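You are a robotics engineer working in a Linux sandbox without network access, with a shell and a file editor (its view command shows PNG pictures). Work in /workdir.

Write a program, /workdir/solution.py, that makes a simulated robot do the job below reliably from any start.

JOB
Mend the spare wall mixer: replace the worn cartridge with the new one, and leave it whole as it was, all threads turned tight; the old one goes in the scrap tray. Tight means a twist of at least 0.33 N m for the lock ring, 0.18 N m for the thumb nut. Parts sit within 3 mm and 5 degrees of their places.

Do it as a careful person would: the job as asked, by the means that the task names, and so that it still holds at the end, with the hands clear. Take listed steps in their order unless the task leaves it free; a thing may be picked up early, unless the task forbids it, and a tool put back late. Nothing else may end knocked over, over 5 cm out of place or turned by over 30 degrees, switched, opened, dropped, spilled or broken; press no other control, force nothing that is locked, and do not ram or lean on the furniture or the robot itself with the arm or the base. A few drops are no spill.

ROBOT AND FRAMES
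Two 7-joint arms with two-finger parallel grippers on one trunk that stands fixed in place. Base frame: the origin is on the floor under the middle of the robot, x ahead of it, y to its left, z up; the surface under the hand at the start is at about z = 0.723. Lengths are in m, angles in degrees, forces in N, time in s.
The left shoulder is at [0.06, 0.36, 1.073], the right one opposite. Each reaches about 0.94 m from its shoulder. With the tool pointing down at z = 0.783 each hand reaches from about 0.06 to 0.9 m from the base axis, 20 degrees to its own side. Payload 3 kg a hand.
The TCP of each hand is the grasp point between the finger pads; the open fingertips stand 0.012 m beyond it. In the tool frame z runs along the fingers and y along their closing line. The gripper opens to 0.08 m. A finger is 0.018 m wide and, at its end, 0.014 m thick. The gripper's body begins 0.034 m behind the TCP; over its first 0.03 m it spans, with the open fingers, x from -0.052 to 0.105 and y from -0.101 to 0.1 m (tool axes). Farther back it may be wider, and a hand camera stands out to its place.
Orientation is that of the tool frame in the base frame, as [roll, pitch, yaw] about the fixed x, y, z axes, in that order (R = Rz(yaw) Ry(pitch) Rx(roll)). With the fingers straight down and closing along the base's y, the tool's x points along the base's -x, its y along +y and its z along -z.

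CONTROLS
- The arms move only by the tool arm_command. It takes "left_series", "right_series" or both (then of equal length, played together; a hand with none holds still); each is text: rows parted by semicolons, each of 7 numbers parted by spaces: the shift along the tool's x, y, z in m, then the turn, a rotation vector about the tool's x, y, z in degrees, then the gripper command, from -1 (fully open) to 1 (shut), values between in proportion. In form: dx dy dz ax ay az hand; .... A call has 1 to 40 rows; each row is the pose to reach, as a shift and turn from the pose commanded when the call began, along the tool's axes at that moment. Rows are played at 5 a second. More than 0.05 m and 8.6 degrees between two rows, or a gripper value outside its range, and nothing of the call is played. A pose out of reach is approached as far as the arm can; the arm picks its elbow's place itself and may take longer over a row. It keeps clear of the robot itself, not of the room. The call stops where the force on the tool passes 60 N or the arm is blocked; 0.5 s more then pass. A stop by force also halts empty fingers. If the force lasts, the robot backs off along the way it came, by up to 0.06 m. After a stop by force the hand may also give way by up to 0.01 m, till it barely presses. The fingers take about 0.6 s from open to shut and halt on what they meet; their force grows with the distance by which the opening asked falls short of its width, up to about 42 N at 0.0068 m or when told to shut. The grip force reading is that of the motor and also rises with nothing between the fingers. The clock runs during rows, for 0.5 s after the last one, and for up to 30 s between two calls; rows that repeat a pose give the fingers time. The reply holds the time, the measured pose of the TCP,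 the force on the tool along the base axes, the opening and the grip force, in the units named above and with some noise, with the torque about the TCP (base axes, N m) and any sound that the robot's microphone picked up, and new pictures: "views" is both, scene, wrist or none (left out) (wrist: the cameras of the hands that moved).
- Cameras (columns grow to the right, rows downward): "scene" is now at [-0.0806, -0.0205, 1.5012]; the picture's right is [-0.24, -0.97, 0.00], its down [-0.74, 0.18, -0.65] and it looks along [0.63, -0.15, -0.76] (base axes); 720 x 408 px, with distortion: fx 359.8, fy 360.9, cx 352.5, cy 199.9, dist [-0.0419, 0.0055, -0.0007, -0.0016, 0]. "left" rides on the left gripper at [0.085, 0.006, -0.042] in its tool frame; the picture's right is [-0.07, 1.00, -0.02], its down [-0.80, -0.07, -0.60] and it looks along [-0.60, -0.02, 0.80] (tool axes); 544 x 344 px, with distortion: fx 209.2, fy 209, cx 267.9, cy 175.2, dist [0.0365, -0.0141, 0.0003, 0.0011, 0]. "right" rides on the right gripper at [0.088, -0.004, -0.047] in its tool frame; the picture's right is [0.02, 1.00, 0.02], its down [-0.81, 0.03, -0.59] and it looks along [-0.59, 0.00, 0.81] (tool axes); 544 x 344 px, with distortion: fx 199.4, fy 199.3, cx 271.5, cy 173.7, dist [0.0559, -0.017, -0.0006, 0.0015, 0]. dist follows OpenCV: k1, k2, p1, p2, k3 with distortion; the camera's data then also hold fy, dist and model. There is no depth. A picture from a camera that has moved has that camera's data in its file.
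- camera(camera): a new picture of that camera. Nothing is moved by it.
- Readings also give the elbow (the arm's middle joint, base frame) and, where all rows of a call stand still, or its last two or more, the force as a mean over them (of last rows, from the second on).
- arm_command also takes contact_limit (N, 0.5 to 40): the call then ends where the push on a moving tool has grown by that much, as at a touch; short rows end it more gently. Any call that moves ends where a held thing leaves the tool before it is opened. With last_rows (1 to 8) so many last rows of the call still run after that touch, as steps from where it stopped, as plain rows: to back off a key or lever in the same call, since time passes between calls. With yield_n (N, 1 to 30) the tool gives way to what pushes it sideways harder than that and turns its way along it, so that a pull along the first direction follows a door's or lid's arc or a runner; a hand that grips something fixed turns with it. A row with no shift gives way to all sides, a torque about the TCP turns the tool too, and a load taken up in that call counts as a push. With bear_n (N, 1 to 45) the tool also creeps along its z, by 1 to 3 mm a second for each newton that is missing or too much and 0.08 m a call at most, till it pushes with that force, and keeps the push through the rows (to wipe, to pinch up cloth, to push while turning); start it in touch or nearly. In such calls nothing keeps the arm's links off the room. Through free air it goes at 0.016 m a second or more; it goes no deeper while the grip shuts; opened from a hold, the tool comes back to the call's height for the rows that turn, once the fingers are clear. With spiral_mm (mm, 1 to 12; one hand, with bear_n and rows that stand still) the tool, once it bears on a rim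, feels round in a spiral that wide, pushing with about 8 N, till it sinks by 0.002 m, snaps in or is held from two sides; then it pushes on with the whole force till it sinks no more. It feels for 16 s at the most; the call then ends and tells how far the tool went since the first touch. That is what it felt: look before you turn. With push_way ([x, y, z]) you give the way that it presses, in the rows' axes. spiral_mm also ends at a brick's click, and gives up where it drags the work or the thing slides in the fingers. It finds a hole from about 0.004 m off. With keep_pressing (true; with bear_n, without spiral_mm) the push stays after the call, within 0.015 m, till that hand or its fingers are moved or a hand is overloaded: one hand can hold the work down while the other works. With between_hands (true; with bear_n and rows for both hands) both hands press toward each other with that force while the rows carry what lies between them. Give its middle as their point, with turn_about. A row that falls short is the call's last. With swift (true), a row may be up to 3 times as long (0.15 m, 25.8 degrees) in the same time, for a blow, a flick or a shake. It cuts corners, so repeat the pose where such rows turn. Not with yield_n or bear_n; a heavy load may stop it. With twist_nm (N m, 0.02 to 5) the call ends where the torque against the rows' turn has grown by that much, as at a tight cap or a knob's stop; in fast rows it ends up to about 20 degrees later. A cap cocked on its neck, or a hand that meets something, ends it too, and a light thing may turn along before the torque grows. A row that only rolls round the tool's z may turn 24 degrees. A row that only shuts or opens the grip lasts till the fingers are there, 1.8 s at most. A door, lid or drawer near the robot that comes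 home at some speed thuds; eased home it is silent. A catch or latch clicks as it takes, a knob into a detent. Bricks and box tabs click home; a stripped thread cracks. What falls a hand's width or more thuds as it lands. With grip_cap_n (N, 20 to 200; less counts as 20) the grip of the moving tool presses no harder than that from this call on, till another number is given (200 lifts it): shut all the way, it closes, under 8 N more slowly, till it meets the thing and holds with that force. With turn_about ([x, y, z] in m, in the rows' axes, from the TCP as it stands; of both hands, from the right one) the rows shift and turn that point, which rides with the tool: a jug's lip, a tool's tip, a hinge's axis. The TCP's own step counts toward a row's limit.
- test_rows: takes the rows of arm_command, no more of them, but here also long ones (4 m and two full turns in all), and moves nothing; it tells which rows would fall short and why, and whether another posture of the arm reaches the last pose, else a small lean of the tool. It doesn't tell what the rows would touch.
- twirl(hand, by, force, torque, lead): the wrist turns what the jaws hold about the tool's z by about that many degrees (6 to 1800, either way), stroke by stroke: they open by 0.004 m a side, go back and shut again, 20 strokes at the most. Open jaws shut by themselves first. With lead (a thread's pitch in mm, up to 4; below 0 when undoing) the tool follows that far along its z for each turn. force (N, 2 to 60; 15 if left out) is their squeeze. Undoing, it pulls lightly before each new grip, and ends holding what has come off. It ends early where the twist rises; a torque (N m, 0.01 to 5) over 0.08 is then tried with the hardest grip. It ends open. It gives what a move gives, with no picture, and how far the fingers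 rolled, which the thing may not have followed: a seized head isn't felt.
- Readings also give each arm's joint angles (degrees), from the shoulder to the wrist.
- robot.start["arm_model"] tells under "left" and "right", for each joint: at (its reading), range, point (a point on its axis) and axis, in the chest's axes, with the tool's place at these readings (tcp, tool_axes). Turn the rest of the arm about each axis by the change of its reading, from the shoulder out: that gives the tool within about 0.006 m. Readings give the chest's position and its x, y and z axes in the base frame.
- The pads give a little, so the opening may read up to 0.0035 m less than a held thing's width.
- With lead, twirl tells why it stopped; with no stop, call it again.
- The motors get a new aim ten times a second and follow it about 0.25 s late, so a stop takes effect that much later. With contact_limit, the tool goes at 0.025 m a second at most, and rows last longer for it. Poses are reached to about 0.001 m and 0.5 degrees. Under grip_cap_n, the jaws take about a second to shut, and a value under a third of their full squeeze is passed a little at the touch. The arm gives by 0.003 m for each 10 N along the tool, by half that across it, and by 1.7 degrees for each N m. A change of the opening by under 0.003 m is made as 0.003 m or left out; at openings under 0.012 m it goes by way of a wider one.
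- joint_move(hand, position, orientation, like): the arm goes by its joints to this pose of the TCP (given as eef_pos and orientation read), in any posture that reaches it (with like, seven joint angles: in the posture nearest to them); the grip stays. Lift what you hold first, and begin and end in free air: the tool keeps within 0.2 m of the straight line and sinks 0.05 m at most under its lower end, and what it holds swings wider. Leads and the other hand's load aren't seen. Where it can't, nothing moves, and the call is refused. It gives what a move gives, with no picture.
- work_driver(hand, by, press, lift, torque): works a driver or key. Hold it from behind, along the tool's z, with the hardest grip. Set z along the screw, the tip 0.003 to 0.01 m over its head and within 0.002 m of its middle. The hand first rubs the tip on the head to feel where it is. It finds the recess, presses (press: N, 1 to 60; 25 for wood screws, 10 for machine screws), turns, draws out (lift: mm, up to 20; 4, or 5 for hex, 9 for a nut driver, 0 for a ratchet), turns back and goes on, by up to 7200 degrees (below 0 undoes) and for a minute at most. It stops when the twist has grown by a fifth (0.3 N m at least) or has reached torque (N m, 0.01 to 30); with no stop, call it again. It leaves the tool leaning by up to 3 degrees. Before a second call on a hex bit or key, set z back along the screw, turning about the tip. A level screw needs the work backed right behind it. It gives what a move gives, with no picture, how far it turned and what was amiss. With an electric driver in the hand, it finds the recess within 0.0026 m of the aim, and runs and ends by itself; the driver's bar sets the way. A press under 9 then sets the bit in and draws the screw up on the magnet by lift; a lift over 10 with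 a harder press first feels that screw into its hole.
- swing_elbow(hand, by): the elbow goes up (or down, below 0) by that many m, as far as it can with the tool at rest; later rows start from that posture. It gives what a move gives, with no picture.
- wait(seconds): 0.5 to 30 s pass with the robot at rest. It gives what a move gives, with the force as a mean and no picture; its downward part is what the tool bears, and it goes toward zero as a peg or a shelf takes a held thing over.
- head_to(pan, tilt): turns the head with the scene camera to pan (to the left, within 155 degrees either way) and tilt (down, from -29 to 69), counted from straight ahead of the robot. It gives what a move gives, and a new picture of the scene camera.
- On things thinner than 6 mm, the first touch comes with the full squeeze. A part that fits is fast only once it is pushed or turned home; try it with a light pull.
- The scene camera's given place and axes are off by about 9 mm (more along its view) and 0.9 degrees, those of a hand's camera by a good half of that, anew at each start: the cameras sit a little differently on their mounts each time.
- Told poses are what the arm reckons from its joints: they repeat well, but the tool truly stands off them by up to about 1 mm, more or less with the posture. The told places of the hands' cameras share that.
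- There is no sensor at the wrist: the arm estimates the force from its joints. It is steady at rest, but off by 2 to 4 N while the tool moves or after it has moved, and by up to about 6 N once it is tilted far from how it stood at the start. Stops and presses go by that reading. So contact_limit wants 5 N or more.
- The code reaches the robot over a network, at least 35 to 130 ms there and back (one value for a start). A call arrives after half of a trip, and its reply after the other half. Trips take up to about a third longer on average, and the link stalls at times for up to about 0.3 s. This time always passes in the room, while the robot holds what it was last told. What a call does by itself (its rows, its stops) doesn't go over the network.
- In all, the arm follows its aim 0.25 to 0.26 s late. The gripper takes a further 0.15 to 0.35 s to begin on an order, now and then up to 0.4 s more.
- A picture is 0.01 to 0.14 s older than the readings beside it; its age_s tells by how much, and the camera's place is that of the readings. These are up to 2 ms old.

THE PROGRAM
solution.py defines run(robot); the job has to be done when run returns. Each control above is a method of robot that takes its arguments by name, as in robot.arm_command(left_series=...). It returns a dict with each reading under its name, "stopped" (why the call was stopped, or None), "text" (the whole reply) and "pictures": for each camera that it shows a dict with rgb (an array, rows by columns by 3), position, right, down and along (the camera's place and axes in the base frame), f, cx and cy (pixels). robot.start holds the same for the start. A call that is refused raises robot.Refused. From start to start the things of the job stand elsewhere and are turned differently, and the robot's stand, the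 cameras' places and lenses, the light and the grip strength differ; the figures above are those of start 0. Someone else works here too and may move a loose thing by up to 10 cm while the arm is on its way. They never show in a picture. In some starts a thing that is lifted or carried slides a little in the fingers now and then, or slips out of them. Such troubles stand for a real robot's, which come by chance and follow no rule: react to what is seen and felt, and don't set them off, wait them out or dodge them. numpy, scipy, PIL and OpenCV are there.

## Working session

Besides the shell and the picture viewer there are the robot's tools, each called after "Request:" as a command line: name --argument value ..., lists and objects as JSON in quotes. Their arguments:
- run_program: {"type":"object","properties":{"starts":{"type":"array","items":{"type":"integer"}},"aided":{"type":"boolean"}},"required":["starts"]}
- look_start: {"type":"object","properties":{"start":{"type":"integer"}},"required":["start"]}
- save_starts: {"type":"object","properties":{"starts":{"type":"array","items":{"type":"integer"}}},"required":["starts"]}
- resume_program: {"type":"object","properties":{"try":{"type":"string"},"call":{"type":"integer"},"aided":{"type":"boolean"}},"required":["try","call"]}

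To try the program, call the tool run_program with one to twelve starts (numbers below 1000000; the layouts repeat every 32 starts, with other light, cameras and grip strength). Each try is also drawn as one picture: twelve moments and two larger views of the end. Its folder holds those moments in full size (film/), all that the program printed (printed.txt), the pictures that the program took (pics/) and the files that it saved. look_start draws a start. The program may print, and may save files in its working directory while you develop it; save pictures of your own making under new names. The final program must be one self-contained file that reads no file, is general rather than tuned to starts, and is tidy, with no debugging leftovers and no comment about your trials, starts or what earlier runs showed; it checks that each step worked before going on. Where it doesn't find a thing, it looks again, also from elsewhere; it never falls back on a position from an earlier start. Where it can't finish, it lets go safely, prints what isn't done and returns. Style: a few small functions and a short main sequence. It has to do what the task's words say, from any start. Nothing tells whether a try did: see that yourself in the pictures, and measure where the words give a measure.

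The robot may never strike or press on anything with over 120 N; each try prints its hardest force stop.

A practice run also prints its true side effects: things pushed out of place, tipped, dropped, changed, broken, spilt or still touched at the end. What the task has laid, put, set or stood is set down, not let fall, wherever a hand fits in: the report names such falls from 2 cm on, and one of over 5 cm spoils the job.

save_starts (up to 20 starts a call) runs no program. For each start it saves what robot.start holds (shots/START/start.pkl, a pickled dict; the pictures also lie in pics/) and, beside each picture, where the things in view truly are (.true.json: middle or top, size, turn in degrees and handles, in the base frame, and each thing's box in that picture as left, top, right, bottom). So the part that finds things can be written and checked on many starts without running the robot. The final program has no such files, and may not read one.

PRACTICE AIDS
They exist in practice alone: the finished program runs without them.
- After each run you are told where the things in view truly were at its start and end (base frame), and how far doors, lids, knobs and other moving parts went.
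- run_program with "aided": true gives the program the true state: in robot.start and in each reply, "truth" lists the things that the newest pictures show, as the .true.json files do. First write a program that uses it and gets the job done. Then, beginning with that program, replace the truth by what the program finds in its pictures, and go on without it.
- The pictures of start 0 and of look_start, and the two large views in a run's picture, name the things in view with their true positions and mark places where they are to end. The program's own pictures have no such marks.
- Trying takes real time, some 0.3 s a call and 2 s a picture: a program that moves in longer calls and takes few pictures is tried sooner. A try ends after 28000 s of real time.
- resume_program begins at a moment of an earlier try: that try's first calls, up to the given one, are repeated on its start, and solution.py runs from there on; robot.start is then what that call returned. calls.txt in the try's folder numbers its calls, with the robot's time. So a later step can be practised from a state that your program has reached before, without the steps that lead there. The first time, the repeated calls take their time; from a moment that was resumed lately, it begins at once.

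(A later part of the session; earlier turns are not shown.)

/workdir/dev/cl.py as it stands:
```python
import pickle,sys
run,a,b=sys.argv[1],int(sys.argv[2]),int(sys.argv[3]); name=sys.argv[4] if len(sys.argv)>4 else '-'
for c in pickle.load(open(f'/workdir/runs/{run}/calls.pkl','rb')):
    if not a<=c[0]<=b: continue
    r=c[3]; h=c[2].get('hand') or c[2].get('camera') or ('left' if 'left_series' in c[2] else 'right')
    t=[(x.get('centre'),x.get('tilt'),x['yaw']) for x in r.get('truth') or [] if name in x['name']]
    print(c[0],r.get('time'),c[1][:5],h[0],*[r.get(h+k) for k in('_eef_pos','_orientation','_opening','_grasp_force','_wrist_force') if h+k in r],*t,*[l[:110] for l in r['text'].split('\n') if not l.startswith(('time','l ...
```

View /workdir/dev/m1.png

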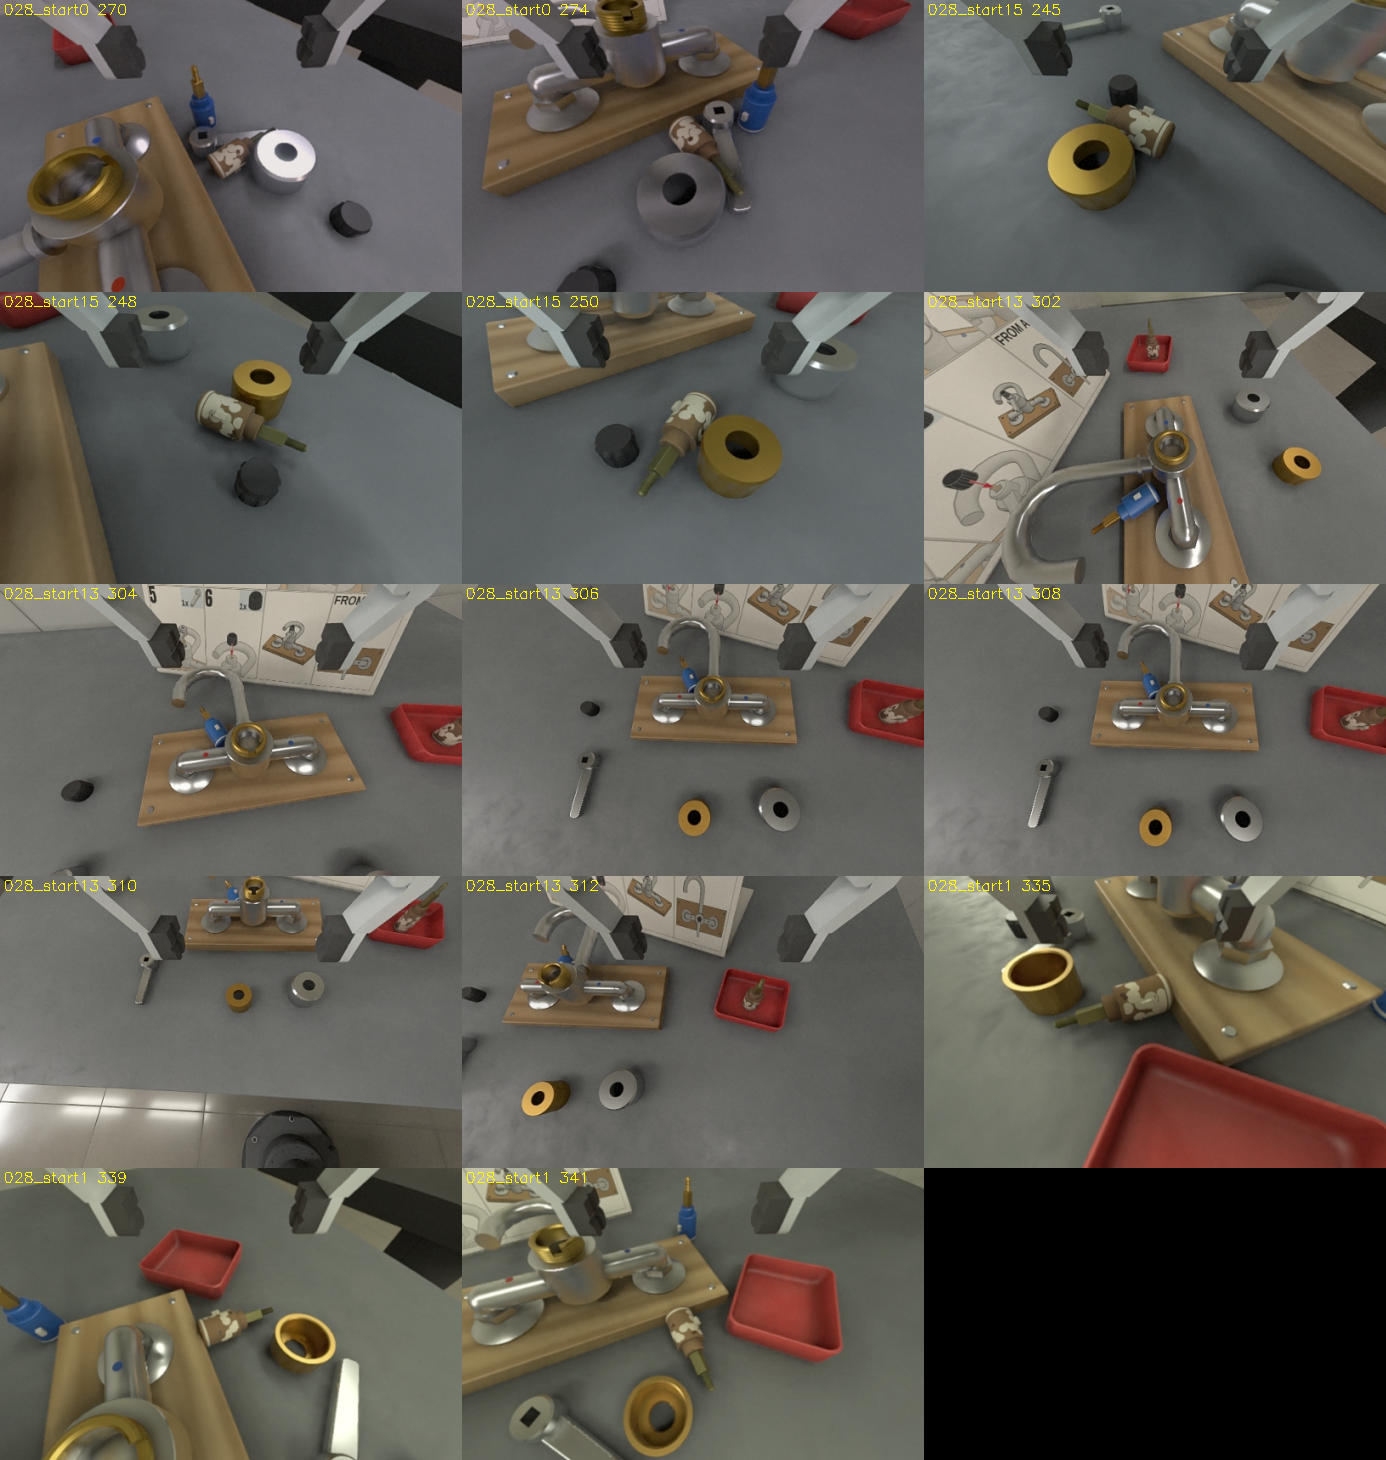

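```bash
cd /workdir; python3 dev/cl.py 028_start1 551 555 worn | cut -c1-190; F='MEASURED\|set_down \[\|!! \(fit\|scrap\)\|choose_grip -> [lr]\|tip_over [a-z]* [a-z]*$\|open 0.0'; echo; W=135 dev/lg 028_start7 277 776 | grep "$F" | sed 's/measure -> MEASURED//' | head -24; echo;  W=135 dev/lg 028_start7 886 1170 | grep "$F"| sed 's/measure -> MEASURED//' | head -20; echo; W=135 dev/lg 028_start8 215 800 | grep "$F" | sed 's/measure -> MEASURED//'| head -60
```

```text
551 1170.1 arm_c l [0.6726, 0.0947, 0.8312] [-179.7, -0.4, -170.8] 0.0263 48.6 [-0.7, -0.6, -0.3] ([0.671, 0.092, 0.824], 90, -80.0)
552 1175.1 arm_c l [0.6088, -0.0642, 0.7892] [-179.4, -0.4, -157.2] 0.0263 47.7 [-0.2, 0.3, -0.3] ([0.608, -0.067, 0.782], 89, -66.0)
553 1177.5 arm_c l [0.57, -0.1549, 0.7894] [-179.6, -0.2, -150.1] 0.0263 48.0 [-0.5, 0.5, -0.2] ([0.569, -0.157, 0.782], 90, -59.0)
554 1181.1 arm_c l [0.571, -0.1554, 0.7661] [-179.6, -0.3, -150.1] 0.0263 47.2 [-1.1, -0.8, -1.1] ([0.57, -0.158, 0.759], 90, -59.0) stopped in row 15 (left hand): the force on the tool chan
555 1186.3 arm_c l [0.6347, 0.0047, 0.8405] [-179.9, -0.4, -165.7] 0.0263 47.6 [-0.9, -0.6, -0.9] ([0.634, 0.002, 0.833], 90, -74.0)

 277 603.9  worn cartridge [-97.3 53.1 12.6 175.5 90. 0. ] tilt 90 TRUE@277 [-133.2 57.7 -3.5] yaw 175 tilt 90 (3s)
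 281 612.5 . {12} z 20.3 open 0.0 F [2.4, -2.1, 2.1] 
 283 616.0 . {10} z 20.1 open 0.0 F [2.0, 0.2, 1.5] 
 307 657.1  worn cartridge [-111.6 -2. 12.3 167.8 90. 0. ] tilt 90 TRUE@307 [-147.4 4.2 -7.5] yaw -12 tilt 90 (3s)
 307 657.1 choose_grip -> right [-145.9 5.4 18.8 -12.2 0. 0. ] w 25.0 
 321 684.4 set_down [23.5 -311. 16.5 -178.1 90. 0. ]
 601 1237.7 !! scrap the worn cartridge is nowhere to be seen
 699 1420.9  worn cartridge [20.5 -309. 16.3 177.1 76.6 -0. ] tilt 77 TRUE@699 [-15.1 -308.2 -3.5] yaw 16 tilt 77 (3
 708 1442.5  new cartridge [-30.3 -151.2 0.9 -79.8 0. 0. ] tilt 0 TRUE@708 [-30.3 -148.9 0.5] yaw -82 tilt 0 
 708 1442.5 choose_grip -> left [-30.3 -151.2 57.6 -79.8 0. 0. ] w 8.2 
 756 1503.2  new cartridge [0.3 -0.7 62.8 0.1 0.4 -0.8] tilt 1 TRUE@756 [-1.6 -0. 62.4] yaw 0 tilt 0 
 765 1519.9  lock ring [-181.3 179.7 -0.6 5.1 0. 0. ] tilt 0 TRUE@765 [-181.3 179.7 0.4] yaw -30 tilt 0 
 765 1519.9 choose_grip -> left [-181.3 179.7 24.4 -0. 0. 0. ] w 42.5 

 888 1770.6 !! fit (forced)
 968 1933.2  cover sleeve [-87.3 40. 26.2 -70.5 90. 0. ] tilt 90 TRUE@968 [-81.3 25.2 -4.7] yaw 110 tilt 90 
 968 1933.2 tip_over cover sleeve
 972 1941.9 . {12} z 58.0 open 0.0 F [1.1, -2.5, 2.8] 
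 974 1945.4 . {10} z 58.6 open 0.0 F [3.9, -1.2, 3.2] 
 990 1971.6  cover sleeve [-117.2 20.7 26.4 -65.4 90. 0. ] tilt 90 TRUE@990 [-110.8 6.6 -8.7] yaw 114 tilt 90 
 990 1971.6 tip_over cover sleeve
 990 1971.6 choose_grip -> right [-110.7 6.6 26.4 114.6 35. 0. ] w 51.2 
1003 1995.8 set_down [-203.5 -118.7 25.6 -175.5 90. 0. ]
1115 2192.7  cover sleeve [-202.6 -119. 26.4 -175.6 90. 0. ] tilt 90 TRUE@1115 [-219. -119.6 -8.7] yaw 4 tilt 90 
1115 2192.7 tip_over cover sleeve
1115 2192.7 choose_grip -> left [-218. -120.2 26.4 4.4 -25. 0. ] w 51.2 
1124 2206.7 set_down [-215.7 -120.1 6.6 179.3 15. 0. ]
1141 2236.5  cover sleeve [-221.3 -120.8 -0.2 5.1 0. 0. ] tilt 0 TRUE@1141 [-220.9 -120.8 0.3] yaw -66 tilt 0 
1141 2236.5 choose_grip -> left [-221.3 -120.8 32.2 -0. 0. 0. ] w 51.0 
1170 2288.0  cover sleeve [0.2 -0.6 72.1 -0. -0.7 -0.3] tilt 1 TRUE@1170 [-0.8 -0.3 72.4] yaw -66 tilt 0 

 252 555.1  lock ring [-0.2 -0.7 88.3 0. 1.1 -0.3] tilt 1 TRUE@252 [0.8 0.2 89.5] yaw 121 tilt 0 
 252 555.1 choose_grip -> right [0. -0. 119.2 0. 0. 0. ] w 46.8 
 270 602.7 set_down [-180. 200. 0. -0. 0. 0.]
 293 640.2  lock ring [-133.5 144.8 -1.2 14.6 0. 0. ] tilt 0 TRUE@293 [-133. 145.2 0.5] yaw 121 tilt 0 
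 303 659.6  worn cartridge [0.5 -0.4 70.1 -1.7 -0.3 -0.7] tilt 1 TRUE@303 [-1.2 -0.3 69.5] yaw -0 tilt 1 
 303 659.6 choose_grip -> right [0. -0. 131.3 -1.7 0. 0. ] w 9.1 
 322 681.2 set_down [65.9 -280.2 4. 4.3 0. 0. ]
 326 688.1 !! scrap (forced)
 352 732.5  worn cartridge [-43.2 -15. 19.7 8.8 0. 0. ] tilt 0 TRUE@352 [-44. -14.6 19.5] yaw -9 tilt 0 (4s)
 352 732.5 choose_grip -> right [-43.2 -15. 82.8 8.8 20. 0. ] w 9.1 
 361 747.0 set_down [66.4 -282.3 4. 4.3 0. 0. ]
 380 781.6  worn cartridge [65.6 -281.2 4.8 95.9 0. 0. ] tilt 0 TRUE@380 [64.8 -281.8 4.5] yaw 6 tilt 0 
 387 794.6  new cartridge [13.7 -184.4 0.7 -68.6 0. 0. ] tilt 0 TRUE@387 [13.4 -183.6 0.5] yaw -67 tilt 0 
 387 794.6 choose_grip -> right [13.7 -184.4 61.8 -68.6 0. 0. ] w 9.1 
 402 820.3 !! fit (forced)
 425 852.5  new cartridge [-153.2 45.9 13.9 -61.3 90. 0. ] tilt 90 TRUE@425 [-134.2 10.5 -7.5] yaw 120 tilt 90 (3s)
 425 852.5 tip_over new cartridge
 425 852.5 !! fit there is no way to take the new cartridge and put it down
 441 878.1  new cartridge [-153.2 45.3 14.3 -61.1 90. 0. ] tilt 90 TRUE@441 [-134.2 10.5 -7.5] yaw 120 tilt 90 (3s)
 441 878.1 tip_over new cartridge
 441 878.1 !! fit there is no way to take the new cartridge and put it down
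 456 902.4  new cartridge [-153.5 46.2 14.1 -61.2 90. 0. ] tilt 90 TRUE@456 [-134.2 10.5 -7.5] yaw 120 tilt 90 (3s)
 456 902.4 tip_over new cartridge
 456 902.4 !! fit there is no way to take the new cartridge and put it down
 472 928.0  new cartridge [-153.2 46.1 13.5 -61.4 90. 0. ] tilt 90 TRUE@472 [-134.2 10.5 -7.5] yaw 120 tilt 90 (3s)
 472 928.0 tip_over new cartridge
 472 928.0 !! fit there is no way to take the new cartridge and put it down
 488 953.3  new cartridge [-153.4 46. 13.9 -61.3 90. 0. ] tilt 90 TRUE@488 [-134.2 10.5 -7.5] yaw 120 tilt 90 (3s)
 488 953.3 tip_over new cartridge
 488 953.3 !! fit there is no way to take the new cartridge and put it down
 579 1107.1  thumb nut [-146.9 90.5 18.9 50.7 1.2 180. ] tilt 179 TRUE@579 [-158.8 81.6 0.5] yaw -0 tilt 0 
 598 1173.4  lever [-217.7 -71.1 0.3 -2.4 0. 0. ] tilt 0 TRUE@598 [-254.7 -70.4 0.5] yaw -2 tilt 0 (18s)
 608 1206.8  cover sleeve [-157.5 78. -0.6 14.6 0. 0. ] tilt 0 TRUE@608 [-156.9 78. 0.5] yaw 20 tilt 0 
 618 1224.2  lock ring [-133.9 145. -1. 14.6 0. 0. ] tilt 0 TRUE@618 [-133. 145.2 0.5] yaw 121 tilt 0 
 628 1241.2  worn cartridge [65. -281.1 5.1 5.4 0. 0. ] tilt 0 TRUE@628 [64.8 -281.8 4.5] yaw 6 tilt 0 
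 641 1260.1  new cartridge [-153.8 46.4 13.9 -61.2 90. 0. ] tilt 90 TRUE@641 [-134.2 10.5 -7.5] yaw 120 tilt 90 (3s)
 641 1260.1 tip_over new cartridge
 641 1260.1 !! fit there is no way to take the new cartridge and put it down
 656 1285.0  new cartridge [-153.9 46.3 13.6 -61.2 90. 0. ] tilt 90 TRUE@656 [-134.2 10.5 -7.5] yaw 120 tilt 90 (3s)
 656 1285.0 tip_over new cartridge
 656 1285.0 !! fit there is no way to take the new cartridge and put it down
 672 1310.9  new cartridge [-153.5 45.7 14. -61.1 90. 0. ] tilt 90 TRUE@672 [-134.2 10.5 -7.5] yaw 120 tilt 90 (3s)
 672 1310.9 tip_over new cartridge
 704 1358.2 . {12} z 32.1 open 0.0 F [-0.4, -0.6, 2.2] 
 706 1361.7 . {10} z 32.4 open 0.0 F [2.7, -1.2, 0.8] 
 719 1385.5  new cartridge [-189. 26.1 15.2 -60.6 90. 0. ] tilt 90 TRUE@719 [-170.1 -10.2 -7.5] yaw 120 tilt 90 (3s)
 719 1385.5 tip_over new cartridge
 719 1385.5 choose_grip -> right [-170.1 -7.6 20.4 119.4 -10. 0. ] w 27.5 
 728 1401.0 set_down [-176.7 -240. 2.4 179.8 10. 0. ]
 746 1431.7  new cartridge [-178.9 -240.3 2.3 -60.2 0. 0. ] tilt 0 TRUE@746 [-179.6 -239.9 0.5] yaw -56 tilt 0 (4s)
 746 1431.7 choose_grip -> right [-178.9 -240.3 63.4 -60.2 0. 0. ] w 9.1 
 794 1495.8  new cartridge [0.1 -0.5 70.2 -2.3 0.3 -0.4] tilt 1 TRUE@794 [-1.1 -1.1 67.3] yaw -1 tilt 1 
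```

```bash
cd /workdir && ls . src dev && cat build.sh && wc -l src/*.py && cat src/a_head.py src/b_arm.py
```

```text
.:
__pycache__
build.sh
dev
pics
runs
shots
solution.py
src
start0

dev:
b1.pkl
base.py
cal0.npy
cases.pkl
cl.py
coarse.py
drops
e1.py
e2.py
e3.py
ed.py
ev
keycases.pkl
keycases2.pkl
lg
lib0.py
m1.png
m2.png
m3.png
mkbench.py
mkx.py
models.py
mp.py
off.py
pic.py
sc.py
sheet.py
src_v1
t1.py
t2.py
t3.py
t4.py
t5.py
t6.py
t7.py
t8.py
t_b1.py
t_b2.py
t_b3.py
t_key.py
t_key2.py
t_key3.py
t_key4.py
t_key5.py
t_match.py
t_wide.py
tools.py
v0.py
v1.py
viz.py
x_drop.py
z.png

src:
a_head.py
b_arm.py
c_view.py
d_parts.py
e_bench.py
f_find.py
g_handle.py
h_steps.py
x1.py
x2.py
z_dev.py
#!/bin/bash
cd /workdir/src
if [ "$1" = final ]; then cat [a-h]_*.py > ../solution.py; else cat [a-h]_*.py z_dev.py $1 > ../solution.py; fi
python3 -m py_compile ../solution.py && wc -l ../solution.py
  133 src/a_head.py
  128 src/b_arm.py
  111 src/c_view.py
   79 src/d_parts.py
  141 src/e_bench.py
  214 src/f_find.py
  242 src/g_handle.py
  159 src/h_steps.py
   36 src/x1.py
   27 src/x2.py
  114 src/z_dev.py
 1384 total
"""Mends the spare wall mixer: takes it apart, swaps the cartridge and builds it up again.

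Poses are 4 x 4 matrices in the base frame. A part's frame has its origin under its axis, z along
the axis and -x toward its blade or key. The mixer's frame lies likewise on the table. A hand's
frame has its origin at the TCP, z toward the wrist and -x toward the camera.
"""
import itertools
from contextlib import suppress
from dataclasses import dataclass
from functools import cached_property

import cv2
import numpy as np
from numpy.linalg import inv, norm
from scipy import ndimage
from scipy.optimize import least_squares
from scipy.spatial import ConvexHull, cKDTree
from scipy.spatial.transform import Rotation

MM = 0.001


class Trouble(Exception):
    """A step did not work."""


# ---------------------------------------------------------------- geometry

def pose(x=0.0, y=0.0, z=0.0, yaw=0.0, pitch=0.0, roll=0.0):
    """The pose, or array of poses, with this shift and these turns in degrees."""
    values = np.stack(np.broadcast_arrays(x, y, z, yaw, pitch, roll), -1)
    flat = values.reshape(-1, 6)
    result = np.tile(np.eye(4), (len(flat), 1, 1))
    result[:, :3, :3] = Rotation.from_euler("ZYX", flat[:, 3:], degrees=True).as_matrix()
    result[:, :3, 3] = flat[:, :3]
    return result.reshape(*values.shape[:-1], 4, 4)


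def numbers(frame):
    """The arguments for which pose() gives this frame."""
    return np.r_[frame[:3, 3], Rotation.from_matrix(frame[:3, :3]).as_euler("ZYX", degrees=True)]


def placed(frame, points):
    return np.asarray(points) @ frame[:3, :3].T + frame[:3, 3]


def raised(frame, height):
    return pose(z=height) @ frame


def bearing(vector):
    return np.degrees(np.arctan2(vector[1], vector[0]))


def tilt_of(frame):
    return np.degrees(np.arccos(np.clip(frame[2, 2], -1, 1)))


def wrapped(angle, middle=0.0):
    return (angle - middle + 180) % 360 - 180 + middle


def apart(a, b):
    """The level distance between two poses."""
    return norm(a[:2, 3] - b[:2, 3])


def level_grid(centre, reach, step):
    ticks = np.arange(-round(reach / step), round(reach / step) + 1) * step
    x, y = np.meshgrid(ticks, ticks, indexing="ij")
    return np.dstack([x, y, 0 * x]) + centre


def block(*ranges, step=8):
    """Points all over a box, from its ranges along x, y and z in mm."""
    ticks = [np.linspace(low, high, int((high - low) / step) + 2) for low, high in ranges]
    points = np.stack(np.meshgrid(*ticks), -1).reshape(-1, 3)
    return points[((points == points.min(0)) | (points == points.max(0))).any(1)] * MM


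def lathe(*profile, sides=32):
    """The corners of a turned solid with these (radius, height) pairs."""
    angle = (np.arange(sides) + 0.5) * 2 * np.pi / sides
    return np.concatenate([np.c_[r * np.cos(angle), r * np.sin(angle), 0 * angle + z] for r, z in profile])


def bar(*sections):
    """The corners of a bar along x with these (x, half width, bottom, top) sections."""
    return np.array([[x, side * half, z] for x, half, *heights in sections for z in heights for side in (-1, 1)])


class Shape:
    """Short edge pieces of some convex solids and of the rims of their holes, all given in mm."""

    def __init__(self, solids, rims, unit):
        self.hulls = [ConvexHull(corners * unit) for corners in solids]
        self.middle = self.hulls[0].min_bound / 2 + self.hulls[0].max_bound / 2
        self.core = lathe((0.8, 0.4), (0.8, 0.7), sides=8) * self.hulls[0].max_bound
        edges = []
        for hull in self.hulls:
            for (face, k), other in np.ndenumerate(hull.neighbors):
                n0, n1 = hull.equations[[face, other], :3]
                if face < other and n0 @ n1 < 0.999:
                    edges.append((*hull.points[np.delete(hull.simplices[face], k)], n0, n1, n0 @ n1 < 0.87))
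        for rim in rims:
            normal, rim = [0, 0, 1 if rim[0, 2] else -1], rim * unit
            edges += [(a, b, normal, normal, True) for a, b in zip(rim, np.roll(rim, 1, 0))]
        pieces = []
        for a, b, *faces in edges:
            count = 1 if norm(b - a) < 6 * MM else int(norm(b - a) / (3 * MM)) + 1
            pieces += [(a + (b - a) * (k + 0.5) / count, (b - a) / count, *faces) for k in range(count)]
        self.points, self.spans, *self.normals, self.sharp = map(np.array, zip(*pieces))

    def resting(self, frame):
        """The pose, turned like this frame, in which the shape touches z = 0 with its middle over the origin."""
        return pose(*-placed(frame, self.middle)[:2], -placed(frame, self.points)[:, 2].min()) @ frame

    def outline(self, eyes):
        """Which pieces show as an edge from each of these places."""
        front0, front1 = (eyes @ n.T > (n * self.points).sum(1) for n in self.normals)
        return (front0 != front1) | (front0 & self.sharp)

    def hides(self, points, eye):
        hidden = np.zeros(len(points), bool)
        for hull in self.hulls:
            normals, offsets = hull.equations[:, :3].T, hull.equations[:, 3] + 0.3 * MM
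            rate = (eye - points) @ normals + 1e-12
            crossing = -(points @ normals + offsets) / rate
            hidden |= np.where(rate < 0, crossing, 0).max(1) < np.where(rate > 0, crossing, 1).min(1)
        return hidden


# ---------------------------------------------------------------- arms

TOOL = np.diag([-1.0, 1.0, -1.0, 1.0])  # the tool's frame in the hand's, and the other way round
TIPS, PALM, WRIST, WIDE = 12 * MM, 34 * MM, 210 * MM, 80 * MM
ARM_FOLDED, ARM_LENGTH = 0.32, 0.77  # from the shoulder to the wrist, with some to spare
GRIPPER_BODY = block((-105, 52), (-101, 101), (34, 110), step=11)


class Arm:
    """One arm with its last readings."""

    def __init__(self, robot, name):
        self.robot, self.name = robot, name
        self.side = 1 if name == "left" else -1
        self.shoulder = np.array([0.06, 0.36 * self.side, 1.073])
        self.home = pose(0.36, 0.52 * self.side, 1.08)
        self.mount, self.gap = None, WIDE
        self.holding = self.sag = 0.0  # the width that the jaws shut on, and how far that part has slid down
        self.read(robot.start)

    def read(self, reply):
        self.hand = pose(*reply[f"{self.name}_eef_pos"], *reply[f"{self.name}_orientation"][::-1]) @ TOOL
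        self.opening, self.force = reply[f"{self.name}_opening"], np.array(reply[f"{self.name}_wrist_force"])
        self.wound = self.side * (reply[f"{self.name}_joint angles"][6] + 45)
        return reply.get("stopped")

    def heading(self, frame):
        return bearing(frame[:3, 3] - self.shoulder)

    def wrist_turn(self, hand):
        """How far the last joint stands from the middle of its range."""
        return wrapped(bearing(hand[:, 0]) - self.heading(hand) + 45 * self.side)

    def stretch(self, hand):
        return norm(placed(hand, [0, 0, WRIST]) - self.shoulder)

    def reaches(self, hand):
        return ARM_FOLDED < self.stretch(hand) < ARM_LENGTH and abs(self.wrist_turn(hand)) < 145

    def way_to(self, goal):
        """The numbers of poses from here to the goal, turning the way round that the wrist allows."""
        ends = np.array([numbers(self.hand), numbers(goal)])
        ends[:, 3] = [wrapped(self.wrist_turn(end), middle) + self.heading(end) - 45 * self.side
                      for end, middle in ((self.hand, self.wound), (goal, self.wound / 5))]
        change = ends[1] - ends[0]
        return np.linspace(*ends, int(max(norm(change[:3]) / (5 * MM), norm(change[3:]) / 3)) + 2)

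    def series(self, hands):
        steps = TOOL @ inv(self.hand) @ hands @ TOOL
        turns = Rotation.from_matrix(steps[:, :3, :3]).as_rotvec(degrees=True)
        rows = [[*step[:3, 3], *turn, 1 - 2 * self.gap / WIDE] for step, turn in zip(steps, turns)]
        return {f"{self.name}_series": "; ".join(" ".join(f"{value:.5f}" for value in row) for row in rows)}

    def play(self, hands, **options):
        stopped = self.read(self.robot.arm_command(**self.series(hands), **options))
        if "left the tool" in str(stopped) or self.opening < 2.5 * MM < self.holding:
            self.holding = 0.0
            raise Trouble("the part slipped out of the fingers")
        if self.opening < 0.75 * self.holding:
            self.holding, self.sag = self.opening, 20 * MM
            raise Trouble("the part slid down in the fingers")
        return stopped

    def follow(self, way, step):
        """Goes along this way through free air, by `step` a row at most."""
        legs = np.diff(way, axis=0, prepend=way[:1])
        rows = np.maximum(norm(legs[:, :3], axis=1) / step, norm(legs[:, 3:], axis=1) / 7.5).cumsum()
        ticks = np.linspace(0, rows[-1], int(rows[-1]) + 2)[1:]
        hands = pose(*(np.interp(ticks, rows, column) for column in way.T))
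        for first in range(0, len(hands), 22):
            if self.play(hands[first:first + 22]):
                raise Trouble(f"something stopped the {self.name} arm")

    def move(self, goal, step=35 * MM):
        self.follow(self.way_to(goal), step)

    def settle(self, goal, within):
        """Makes good what the hand is short of a pose close by."""
        for _ in range(3):
            self.move(goal)
            miss = numbers(inv(goal) @ self.hand)
            if norm(miss[:3]) < within:
                break
        if norm(miss[:3]) > within + 3 * MM or norm(miss[3:]) > 3:
            raise Trouble(f"the {self.name} arm falls short")

    def press(self, depth, force, step=2 * MM):
        """Goes straight down by this much at most. Tells whether it met something."""
        sinks = np.linspace(0, -depth, min(int(abs(depth) / step) + 2, 41))[1:]
        return bool(self.play(raised(self.hand, sinks), contact_limit=force))

    def push(self, force):
        """Pushes down with this force (below 0: pulls up), giving way to side forces, and eases off again."""
        rest, aim, height = self.force, self.hand[:3, 3], self.hand[2, 3]
        for _ in range(24):
            step = np.r_[0.12 * (self.force - rest)[:2], -2.5 * np.sign(force)] * MM
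            aim = aim + step
            if self.play([pose(*step) @ self.hand]):
                return
            if (self.force - rest)[2] / force > 1 or abs(self.hand[2, 3] - height) > 20 * MM:
                break
        self.play([pose(*self.hand[:3, 3] - aim) @ self.hand] * 2)

    def jaws(self, gap):
        self.gap, self.holding, self.sag = min(gap, WIDE), 0.0, 0.0
        self.play([self.hand])
        self.holding = self.opening if gap == 0 else 0.0

    def twirl(self, **settings):
        """Turns what is between the jaws, and tells why that ended early, if it did."""
        stopped = self.read(self.robot.twirl(hand=self.name, force=40, **settings))
        self.gap, self.holding = self.opening, 0.0
        return stopped

    def fingers(self, gap):
        """Points on each of the two fingers, in the hand's frame."""
        points = block((-9.5, 9.5), (0, 15), (-12, 34))
        points[:, 1] = gap / 2 + points[:, 1] * np.interp(points[:, 2], [0, PALM], [1, 1.8])
        return [points, points * [1, -1, 1]]

    def bulk(self, gap):
        return np.concatenate([GRIPPER_BODY, *self.fingers(gap)])

    def look(self):
        picture = self.robot.camera(camera=self.name)["pictures"][self.name]
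        return View(picture, self.mount, [placed(self.hand, finger) for finger in self.fingers(self.opening)])
```

```bash
cd /workdir && cat src/c_view.py src/d_parts.py
```

```text
# ---------------------------------------------------------------- pictures

class View:
    """A picture with its camera. `mount` corrects the camera's told place and axes."""

    def __init__(self, picture, mount=None, fingers=()):
        self.picture, self.fingers = picture, fingers
        self.rgb = np.asarray(picture["rgb"], np.float32)
        self.lens = np.array([[picture["f"], 0, picture["cx"]],
                              [0, picture.get("fy", picture["f"]), picture["cy"]], [0, 0, 1]])
        self.distortion = np.array(picture.get("dist", np.zeros(5)), float)
        logs = np.log(cv2.GaussianBlur(self.rgb, (0, 0), 0.7) + 6)
        layers = [logs[..., 0] - logs[..., 1], logs[..., 0] - logs[..., 2], logs[..., 1]]
        self.red, self.warmth, self.light = (layer - np.median(layer) for layer in layers)
        self.fields = {}
        self.remount(np.zeros(6) if mount is None else mount)

    def remount(self, mount):
        told = np.array([self.picture[name] for name in ("right", "down", "along")], float)
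        self.eye = self.picture["position"] + mount[:3] @ told
        self.axes = Rotation.from_rotvec(mount[3:]).as_matrix() @ told

    def pixels(self, points):
        local = (points - self.eye) @ self.axes.T
        x, y = (local[..., k] / np.maximum(local[..., 2], MM) for k in (0, 1))
        k1, k2, p1, p2, k3 = self.distortion
        rr = np.minimum(x * x + y * y, 4)
        gain = 1 + rr * (k1 + rr * (k2 + rr * k3))
        bent = [x * gain + 2 * p1 * x * y + p2 * (rr + 2 * x * x),
                y * gain + 2 * p2 * x * y + p1 * (rr + 2 * y * y)]
        return np.stack(bent, -1) * self.lens.diagonal()[:2] + self.lens[:2, 2]

    def sample(self, layer, points, outside=np.nan):
        """The values of a picture layer where these points show."""
        rows_columns = np.moveaxis(self.pixels(points), -1, 0)[::-1]
        return ndimage.map_coordinates(np.where(self.free, layer, outside), rows_columns, float, 1, cval=outside)

    @cached_property
    def free(self):
        """Where the hand's own fingers are not in the way."""
        mask = np.ones(self.rgb.shape[:2], np.uint8)
        for corners in self.fingers:
            cv2.fillConvexPoly(mask, cv2.convexHull(self.pixels(corners).round().astype(np.int32)), 0)
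        return mask > 0

    @cached_property
    def ridges(self):
        """Thin edges at twice the picture's size, as the cosine and sine of twice their direction."""
        image = cv2.resize(np.sqrt(self.rgb + 10), None, fx=2, fy=2, interpolation=cv2.INTER_CUBIC)
        dy, dx = np.gradient(cv2.GaussianBlur(image, (0, 0), 1.4), axis=(0, 1))
        doubled = ((dx + 1j * dy) ** 2).sum(2)
        slope, angle = np.sqrt(abs(doubled)), np.angle(doubled) / 2
        grid, across = np.indices(slope.shape), np.array([np.sin(angle), np.cos(angle)])
        beside = np.maximum(*(ndimage.map_coordinates(slope, grid + k * across, order=1) for k in (-1, 1)))
        edges = -doubled * (slope > beside) / (slope ** 2 + (4 * np.median(slope)) ** 2 + 1e-6)
        return np.dstack([edges.real, edges.imag]).astype(np.float32)

    @cached_property
    def busy(self):
        """Which pixels have clear edges near them."""
        edges = cv2.GaussianBlur(norm(self.ridges, axis=2) ** 3, (0, 0), 8)[::2, ::2]
        return ndimage.maximum_filter(edges, 25) > 0.03

    def pale_spots(self):
        """How far each pixel is the middle of a small spot that is paler than all around it."""
        level = np.log(self.rgb[..., 0] + 20)
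        xx, xy, yy = (ndimage.gaussian_filter(level, 2.2, order) for order in ((0, 2), (1, 1), (2, 0)))
        return ndimage.gaussian_filter(np.maximum(0, -xx - yy - np.hypot(xx - yy, 2 * xy)), 1.5) * 5

    def edge_match(self, starts, ends, blur):
        """For short lines in space: their lengths in the picture, and how well an edge runs along each."""
        if blur not in self.fields:
            self.fields[blur] = cv2.GaussianBlur(self.ridges, (0, 0), 2 * blur) * 5 * blur
        a, b = self.pixels(starts), self.pixels(ends)
        at, line = (a + b).T[::-1], (b - a) @ [1, 1j] + 1e-9
        cos, sin = (ndimage.map_coordinates(self.fields[blur][..., k], at + 0.5, order=1) for k in (0, 1))
        free = ndimage.map_coordinates(self.free, at / 2, order=0)
        return abs(line), np.where(free, ((cos + 1j * sin) * line.conj() / line).real, np.nan)


def outline_score(views, shape, poses, blur, shown=None):
    """For each pose, the share of the shape's outline that lies on edges in the pictures."""
    total, length = np.zeros(len(poses)), np.full(len(poses), 1e-6)
    turns, shifts = poses[:, :3, :3], poses[:, :3, 3]
    for k, view in enumerate(views):
        outline = shape.outline(np.einsum("nij,ni->nj", turns, view.eye - shifts))
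        which, piece = np.nonzero(outline if shown is None else outline & shown[k])
        middles = np.einsum("nij,nj->ni", turns[which], shape.points[piece]) + shifts[which]
        halves = np.einsum("nij,nj->ni", turns[which], shape.spans[piece]) / 2
        size, match = view.edge_match(middles - halves, middles + halves, blur)
        total += np.bincount(which, size * np.nan_to_num(match), len(poses))
        length += np.bincount(which, size * np.where(np.isnan(match), 0.3, 1), len(poses))
    return total / length


def fit_outline(views, shape, guess, spread):
    """The best pose near the guess, and its score. `spread` is the doubt in each argument of pose(), in level axes."""
    random = np.random.default_rng(0)
    pivot = pose(*placed(guess, shape.middle), bearing(guess[:, 1]) - 90)
    offset = inv(pivot) @ guess
    best, scatter = np.zeros(6), np.diag(np.square(spread))
    for blur in (2, 2, 1.2, 1.2, 1.2, 0.7, 0.7, 0.7, 0.7):
        shown = [~shape.hides(shape.points, placed(inv(guess), view.eye)) for view in views]
        trials = np.vstack([best, random.multivariate_normal(best, scatter, 300)])
        scores = outline_score(views, shape, pivot @ pose(*trials.T) @ offset, blur, shown)
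        leaders = trials[np.argsort(-scores)[:30]]
        best, scatter = leaders[0], 1.5 * np.cov(leaders.T)
        guess = pivot @ pose(*best) @ offset
    return guess, scores.max()


# ---------------------------------------------------------------- the mixer's make

# Lengths are in mm for a mixer of the usual size; the cameras measure the size of this one.
MARKS = np.array([[0, 46.35, 55], [0, -46.35, 55],  # the hot and the cold dot, then the board's screws
                  [47.4, 116.45, 16.7], [47.4, -115.55, 16.7], [-38.1, 116.45, 16.7], [-38.1, -115.55, 16.7]])
BOARD = (-52, 62), (-129, 129), (0, 16)
CASTINGS = [((-24, 24), (-24, 24), (0, 70)), ((-12, 12), (-12, 12), (0, 82)), ((-10, 10), (-86, 86), (0, 55)),
            ((-28, 28), (-104, 104), (0, 27)), ((24, 155), (-10, 95), (0, 58))]
COLLAR_TOP, STUD_TOP, SPOUT_END = 82, 134.8, 150
CARTRIDGE = [lathe((12.2, 0), (12.2, 33.1)), lathe((8.6, 33.1), (8.6, 40.8)), lathe((5.8, 40.8), (5.8, 58.3), sides=4),
             lathe((2.7, 58.3), (2.7, 72.5), sides=16), bar((-12, 2.1, 14, 19.9), (-15.8, 2.1, 14, 19.9))]
COLOURS = {
    "wood": lambda view: (view.warmth > 0.3) & (view.red > 0.08) & (view.red < 0.5),
    "red": lambda view: view.red > 0.55,
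    "blue": lambda view: view.warmth < -0.4,
    "brass": lambda view: (view.warmth > 0.6) & (view.red < 0.55),
    "brown": lambda view: (view.warmth > 0.25) & (view.red < 0.55),
    "black": lambda view: (view.light < -0.35) & (abs(view.warmth) < 0.35),
    "chrome": lambda view: abs(view.warmth) < 0.35,
}


@dataclass(eq=False)
class Part:
    name: str
    shape: Shape
    colour: str
    seat: float  # the height of its foot in the whole mixer
    holds: list  # ways to grip it: TCP over its foot, width, degrees between like grips; the first is for fitting
    keyed: bool = False  # whether it fits only one way round
    proud: float = 0.0  # how far over its seat it rests until it is screwed or pushed home
    thread: tuple = None  # pitch in mm, torque to tighten it
    pose: np.ndarray = None  # None while it is not known where or how it lies
    trace: np.ndarray = None  # where to look for it first then

    @property
    def middle(self):
        return placed(self.pose, self.shape.middle)

    @property
    def upright(self):
        return tilt_of(self.pose) < 30

    @cached_property
    def rests(self):
        """For each face that it may lie on, its poses on a level ground; the upright ones first."""
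        if self.name == "lever":
            faces = [(pose(), 6), (pose(roll=180, pitch=-8), 6), *((pose(roll=roll, pitch=-5), 6) for roll in (90, -90))]
        elif self.keyed:
            faces = [(pose(), 72), (pose(pitch=90), 10)]
        else:
            faces = [(pose(), 360), (pose(pitch=90), 10), (pose(pitch=180), 360)]
        return [pose(yaw=np.arange(0, 360, step)) @ self.shape.resting(face) for face, step in faces]


def make_parts(unit):
    """The parts from the top down, and the new cartridge."""
    def part(name, solids, rims, colour, seat, ledges, proud=0.0, **more):
        palm_over_stud = (STUD_TOP - seat - proud) * unit - PALM
        holds = [(max(ledge * unit + TIPS + 1.5 * MM, palm_over_stud), width * unit, turn)
                 for ledge, width, turn in ledges]
        return Part(name, Shape(solids, rims, unit), colour, seat * unit, holds, proud=proud * unit, **more)

    blade = bar((-11, 8, 1.2, 10.2), (-77, 5.9, 0.3, 9.7), (-79.8, 3.4, 0.3, 9.7))
    stem_and_neck = [(42, 8, 90), (33.6, 17, 15)]
    return [
        part("thumb nut", [lathe((11.7, 0), (11.7, 14.3), (10, 17.3))], [], "black", 123.3, [(3, 23, 15)],
             proud=4.5, thread=(1.0, 0.3)),
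        part("lever", [lathe((13, 0), (13, 18.5), (10.7, 20)), blade], [lathe((6.1, z), sides=4) for z in (0, 20)],
             "chrome", 103.3, [(3, 26, 180)], keyed=True),
        part("cover sleeve", [lathe((25, 0), (25, 29), (23, 32.1))], [lathe((9.2, 32.1)), lathe((22, 0))],
             "chrome", 70.3, [(2, 49.5, 15)]),
        part("lock ring", [lathe((20.6, 0), (20.6, 26.3))], [lathe((8.9, 26.3)), lathe((17, 0))],
             "brass", 73, [(2, 41.3, 15)], proud=4.5, thread=(1.5, 0.5)),
        part("worn cartridge", CARTRIDGE, [], "brown", 61.5, stem_and_neck, keyed=True, proud=11.5),
        part("new cartridge", CARTRIDGE, [], "blue", 61.5, stem_and_neck, keyed=True, proud=11.5),
    ]
```

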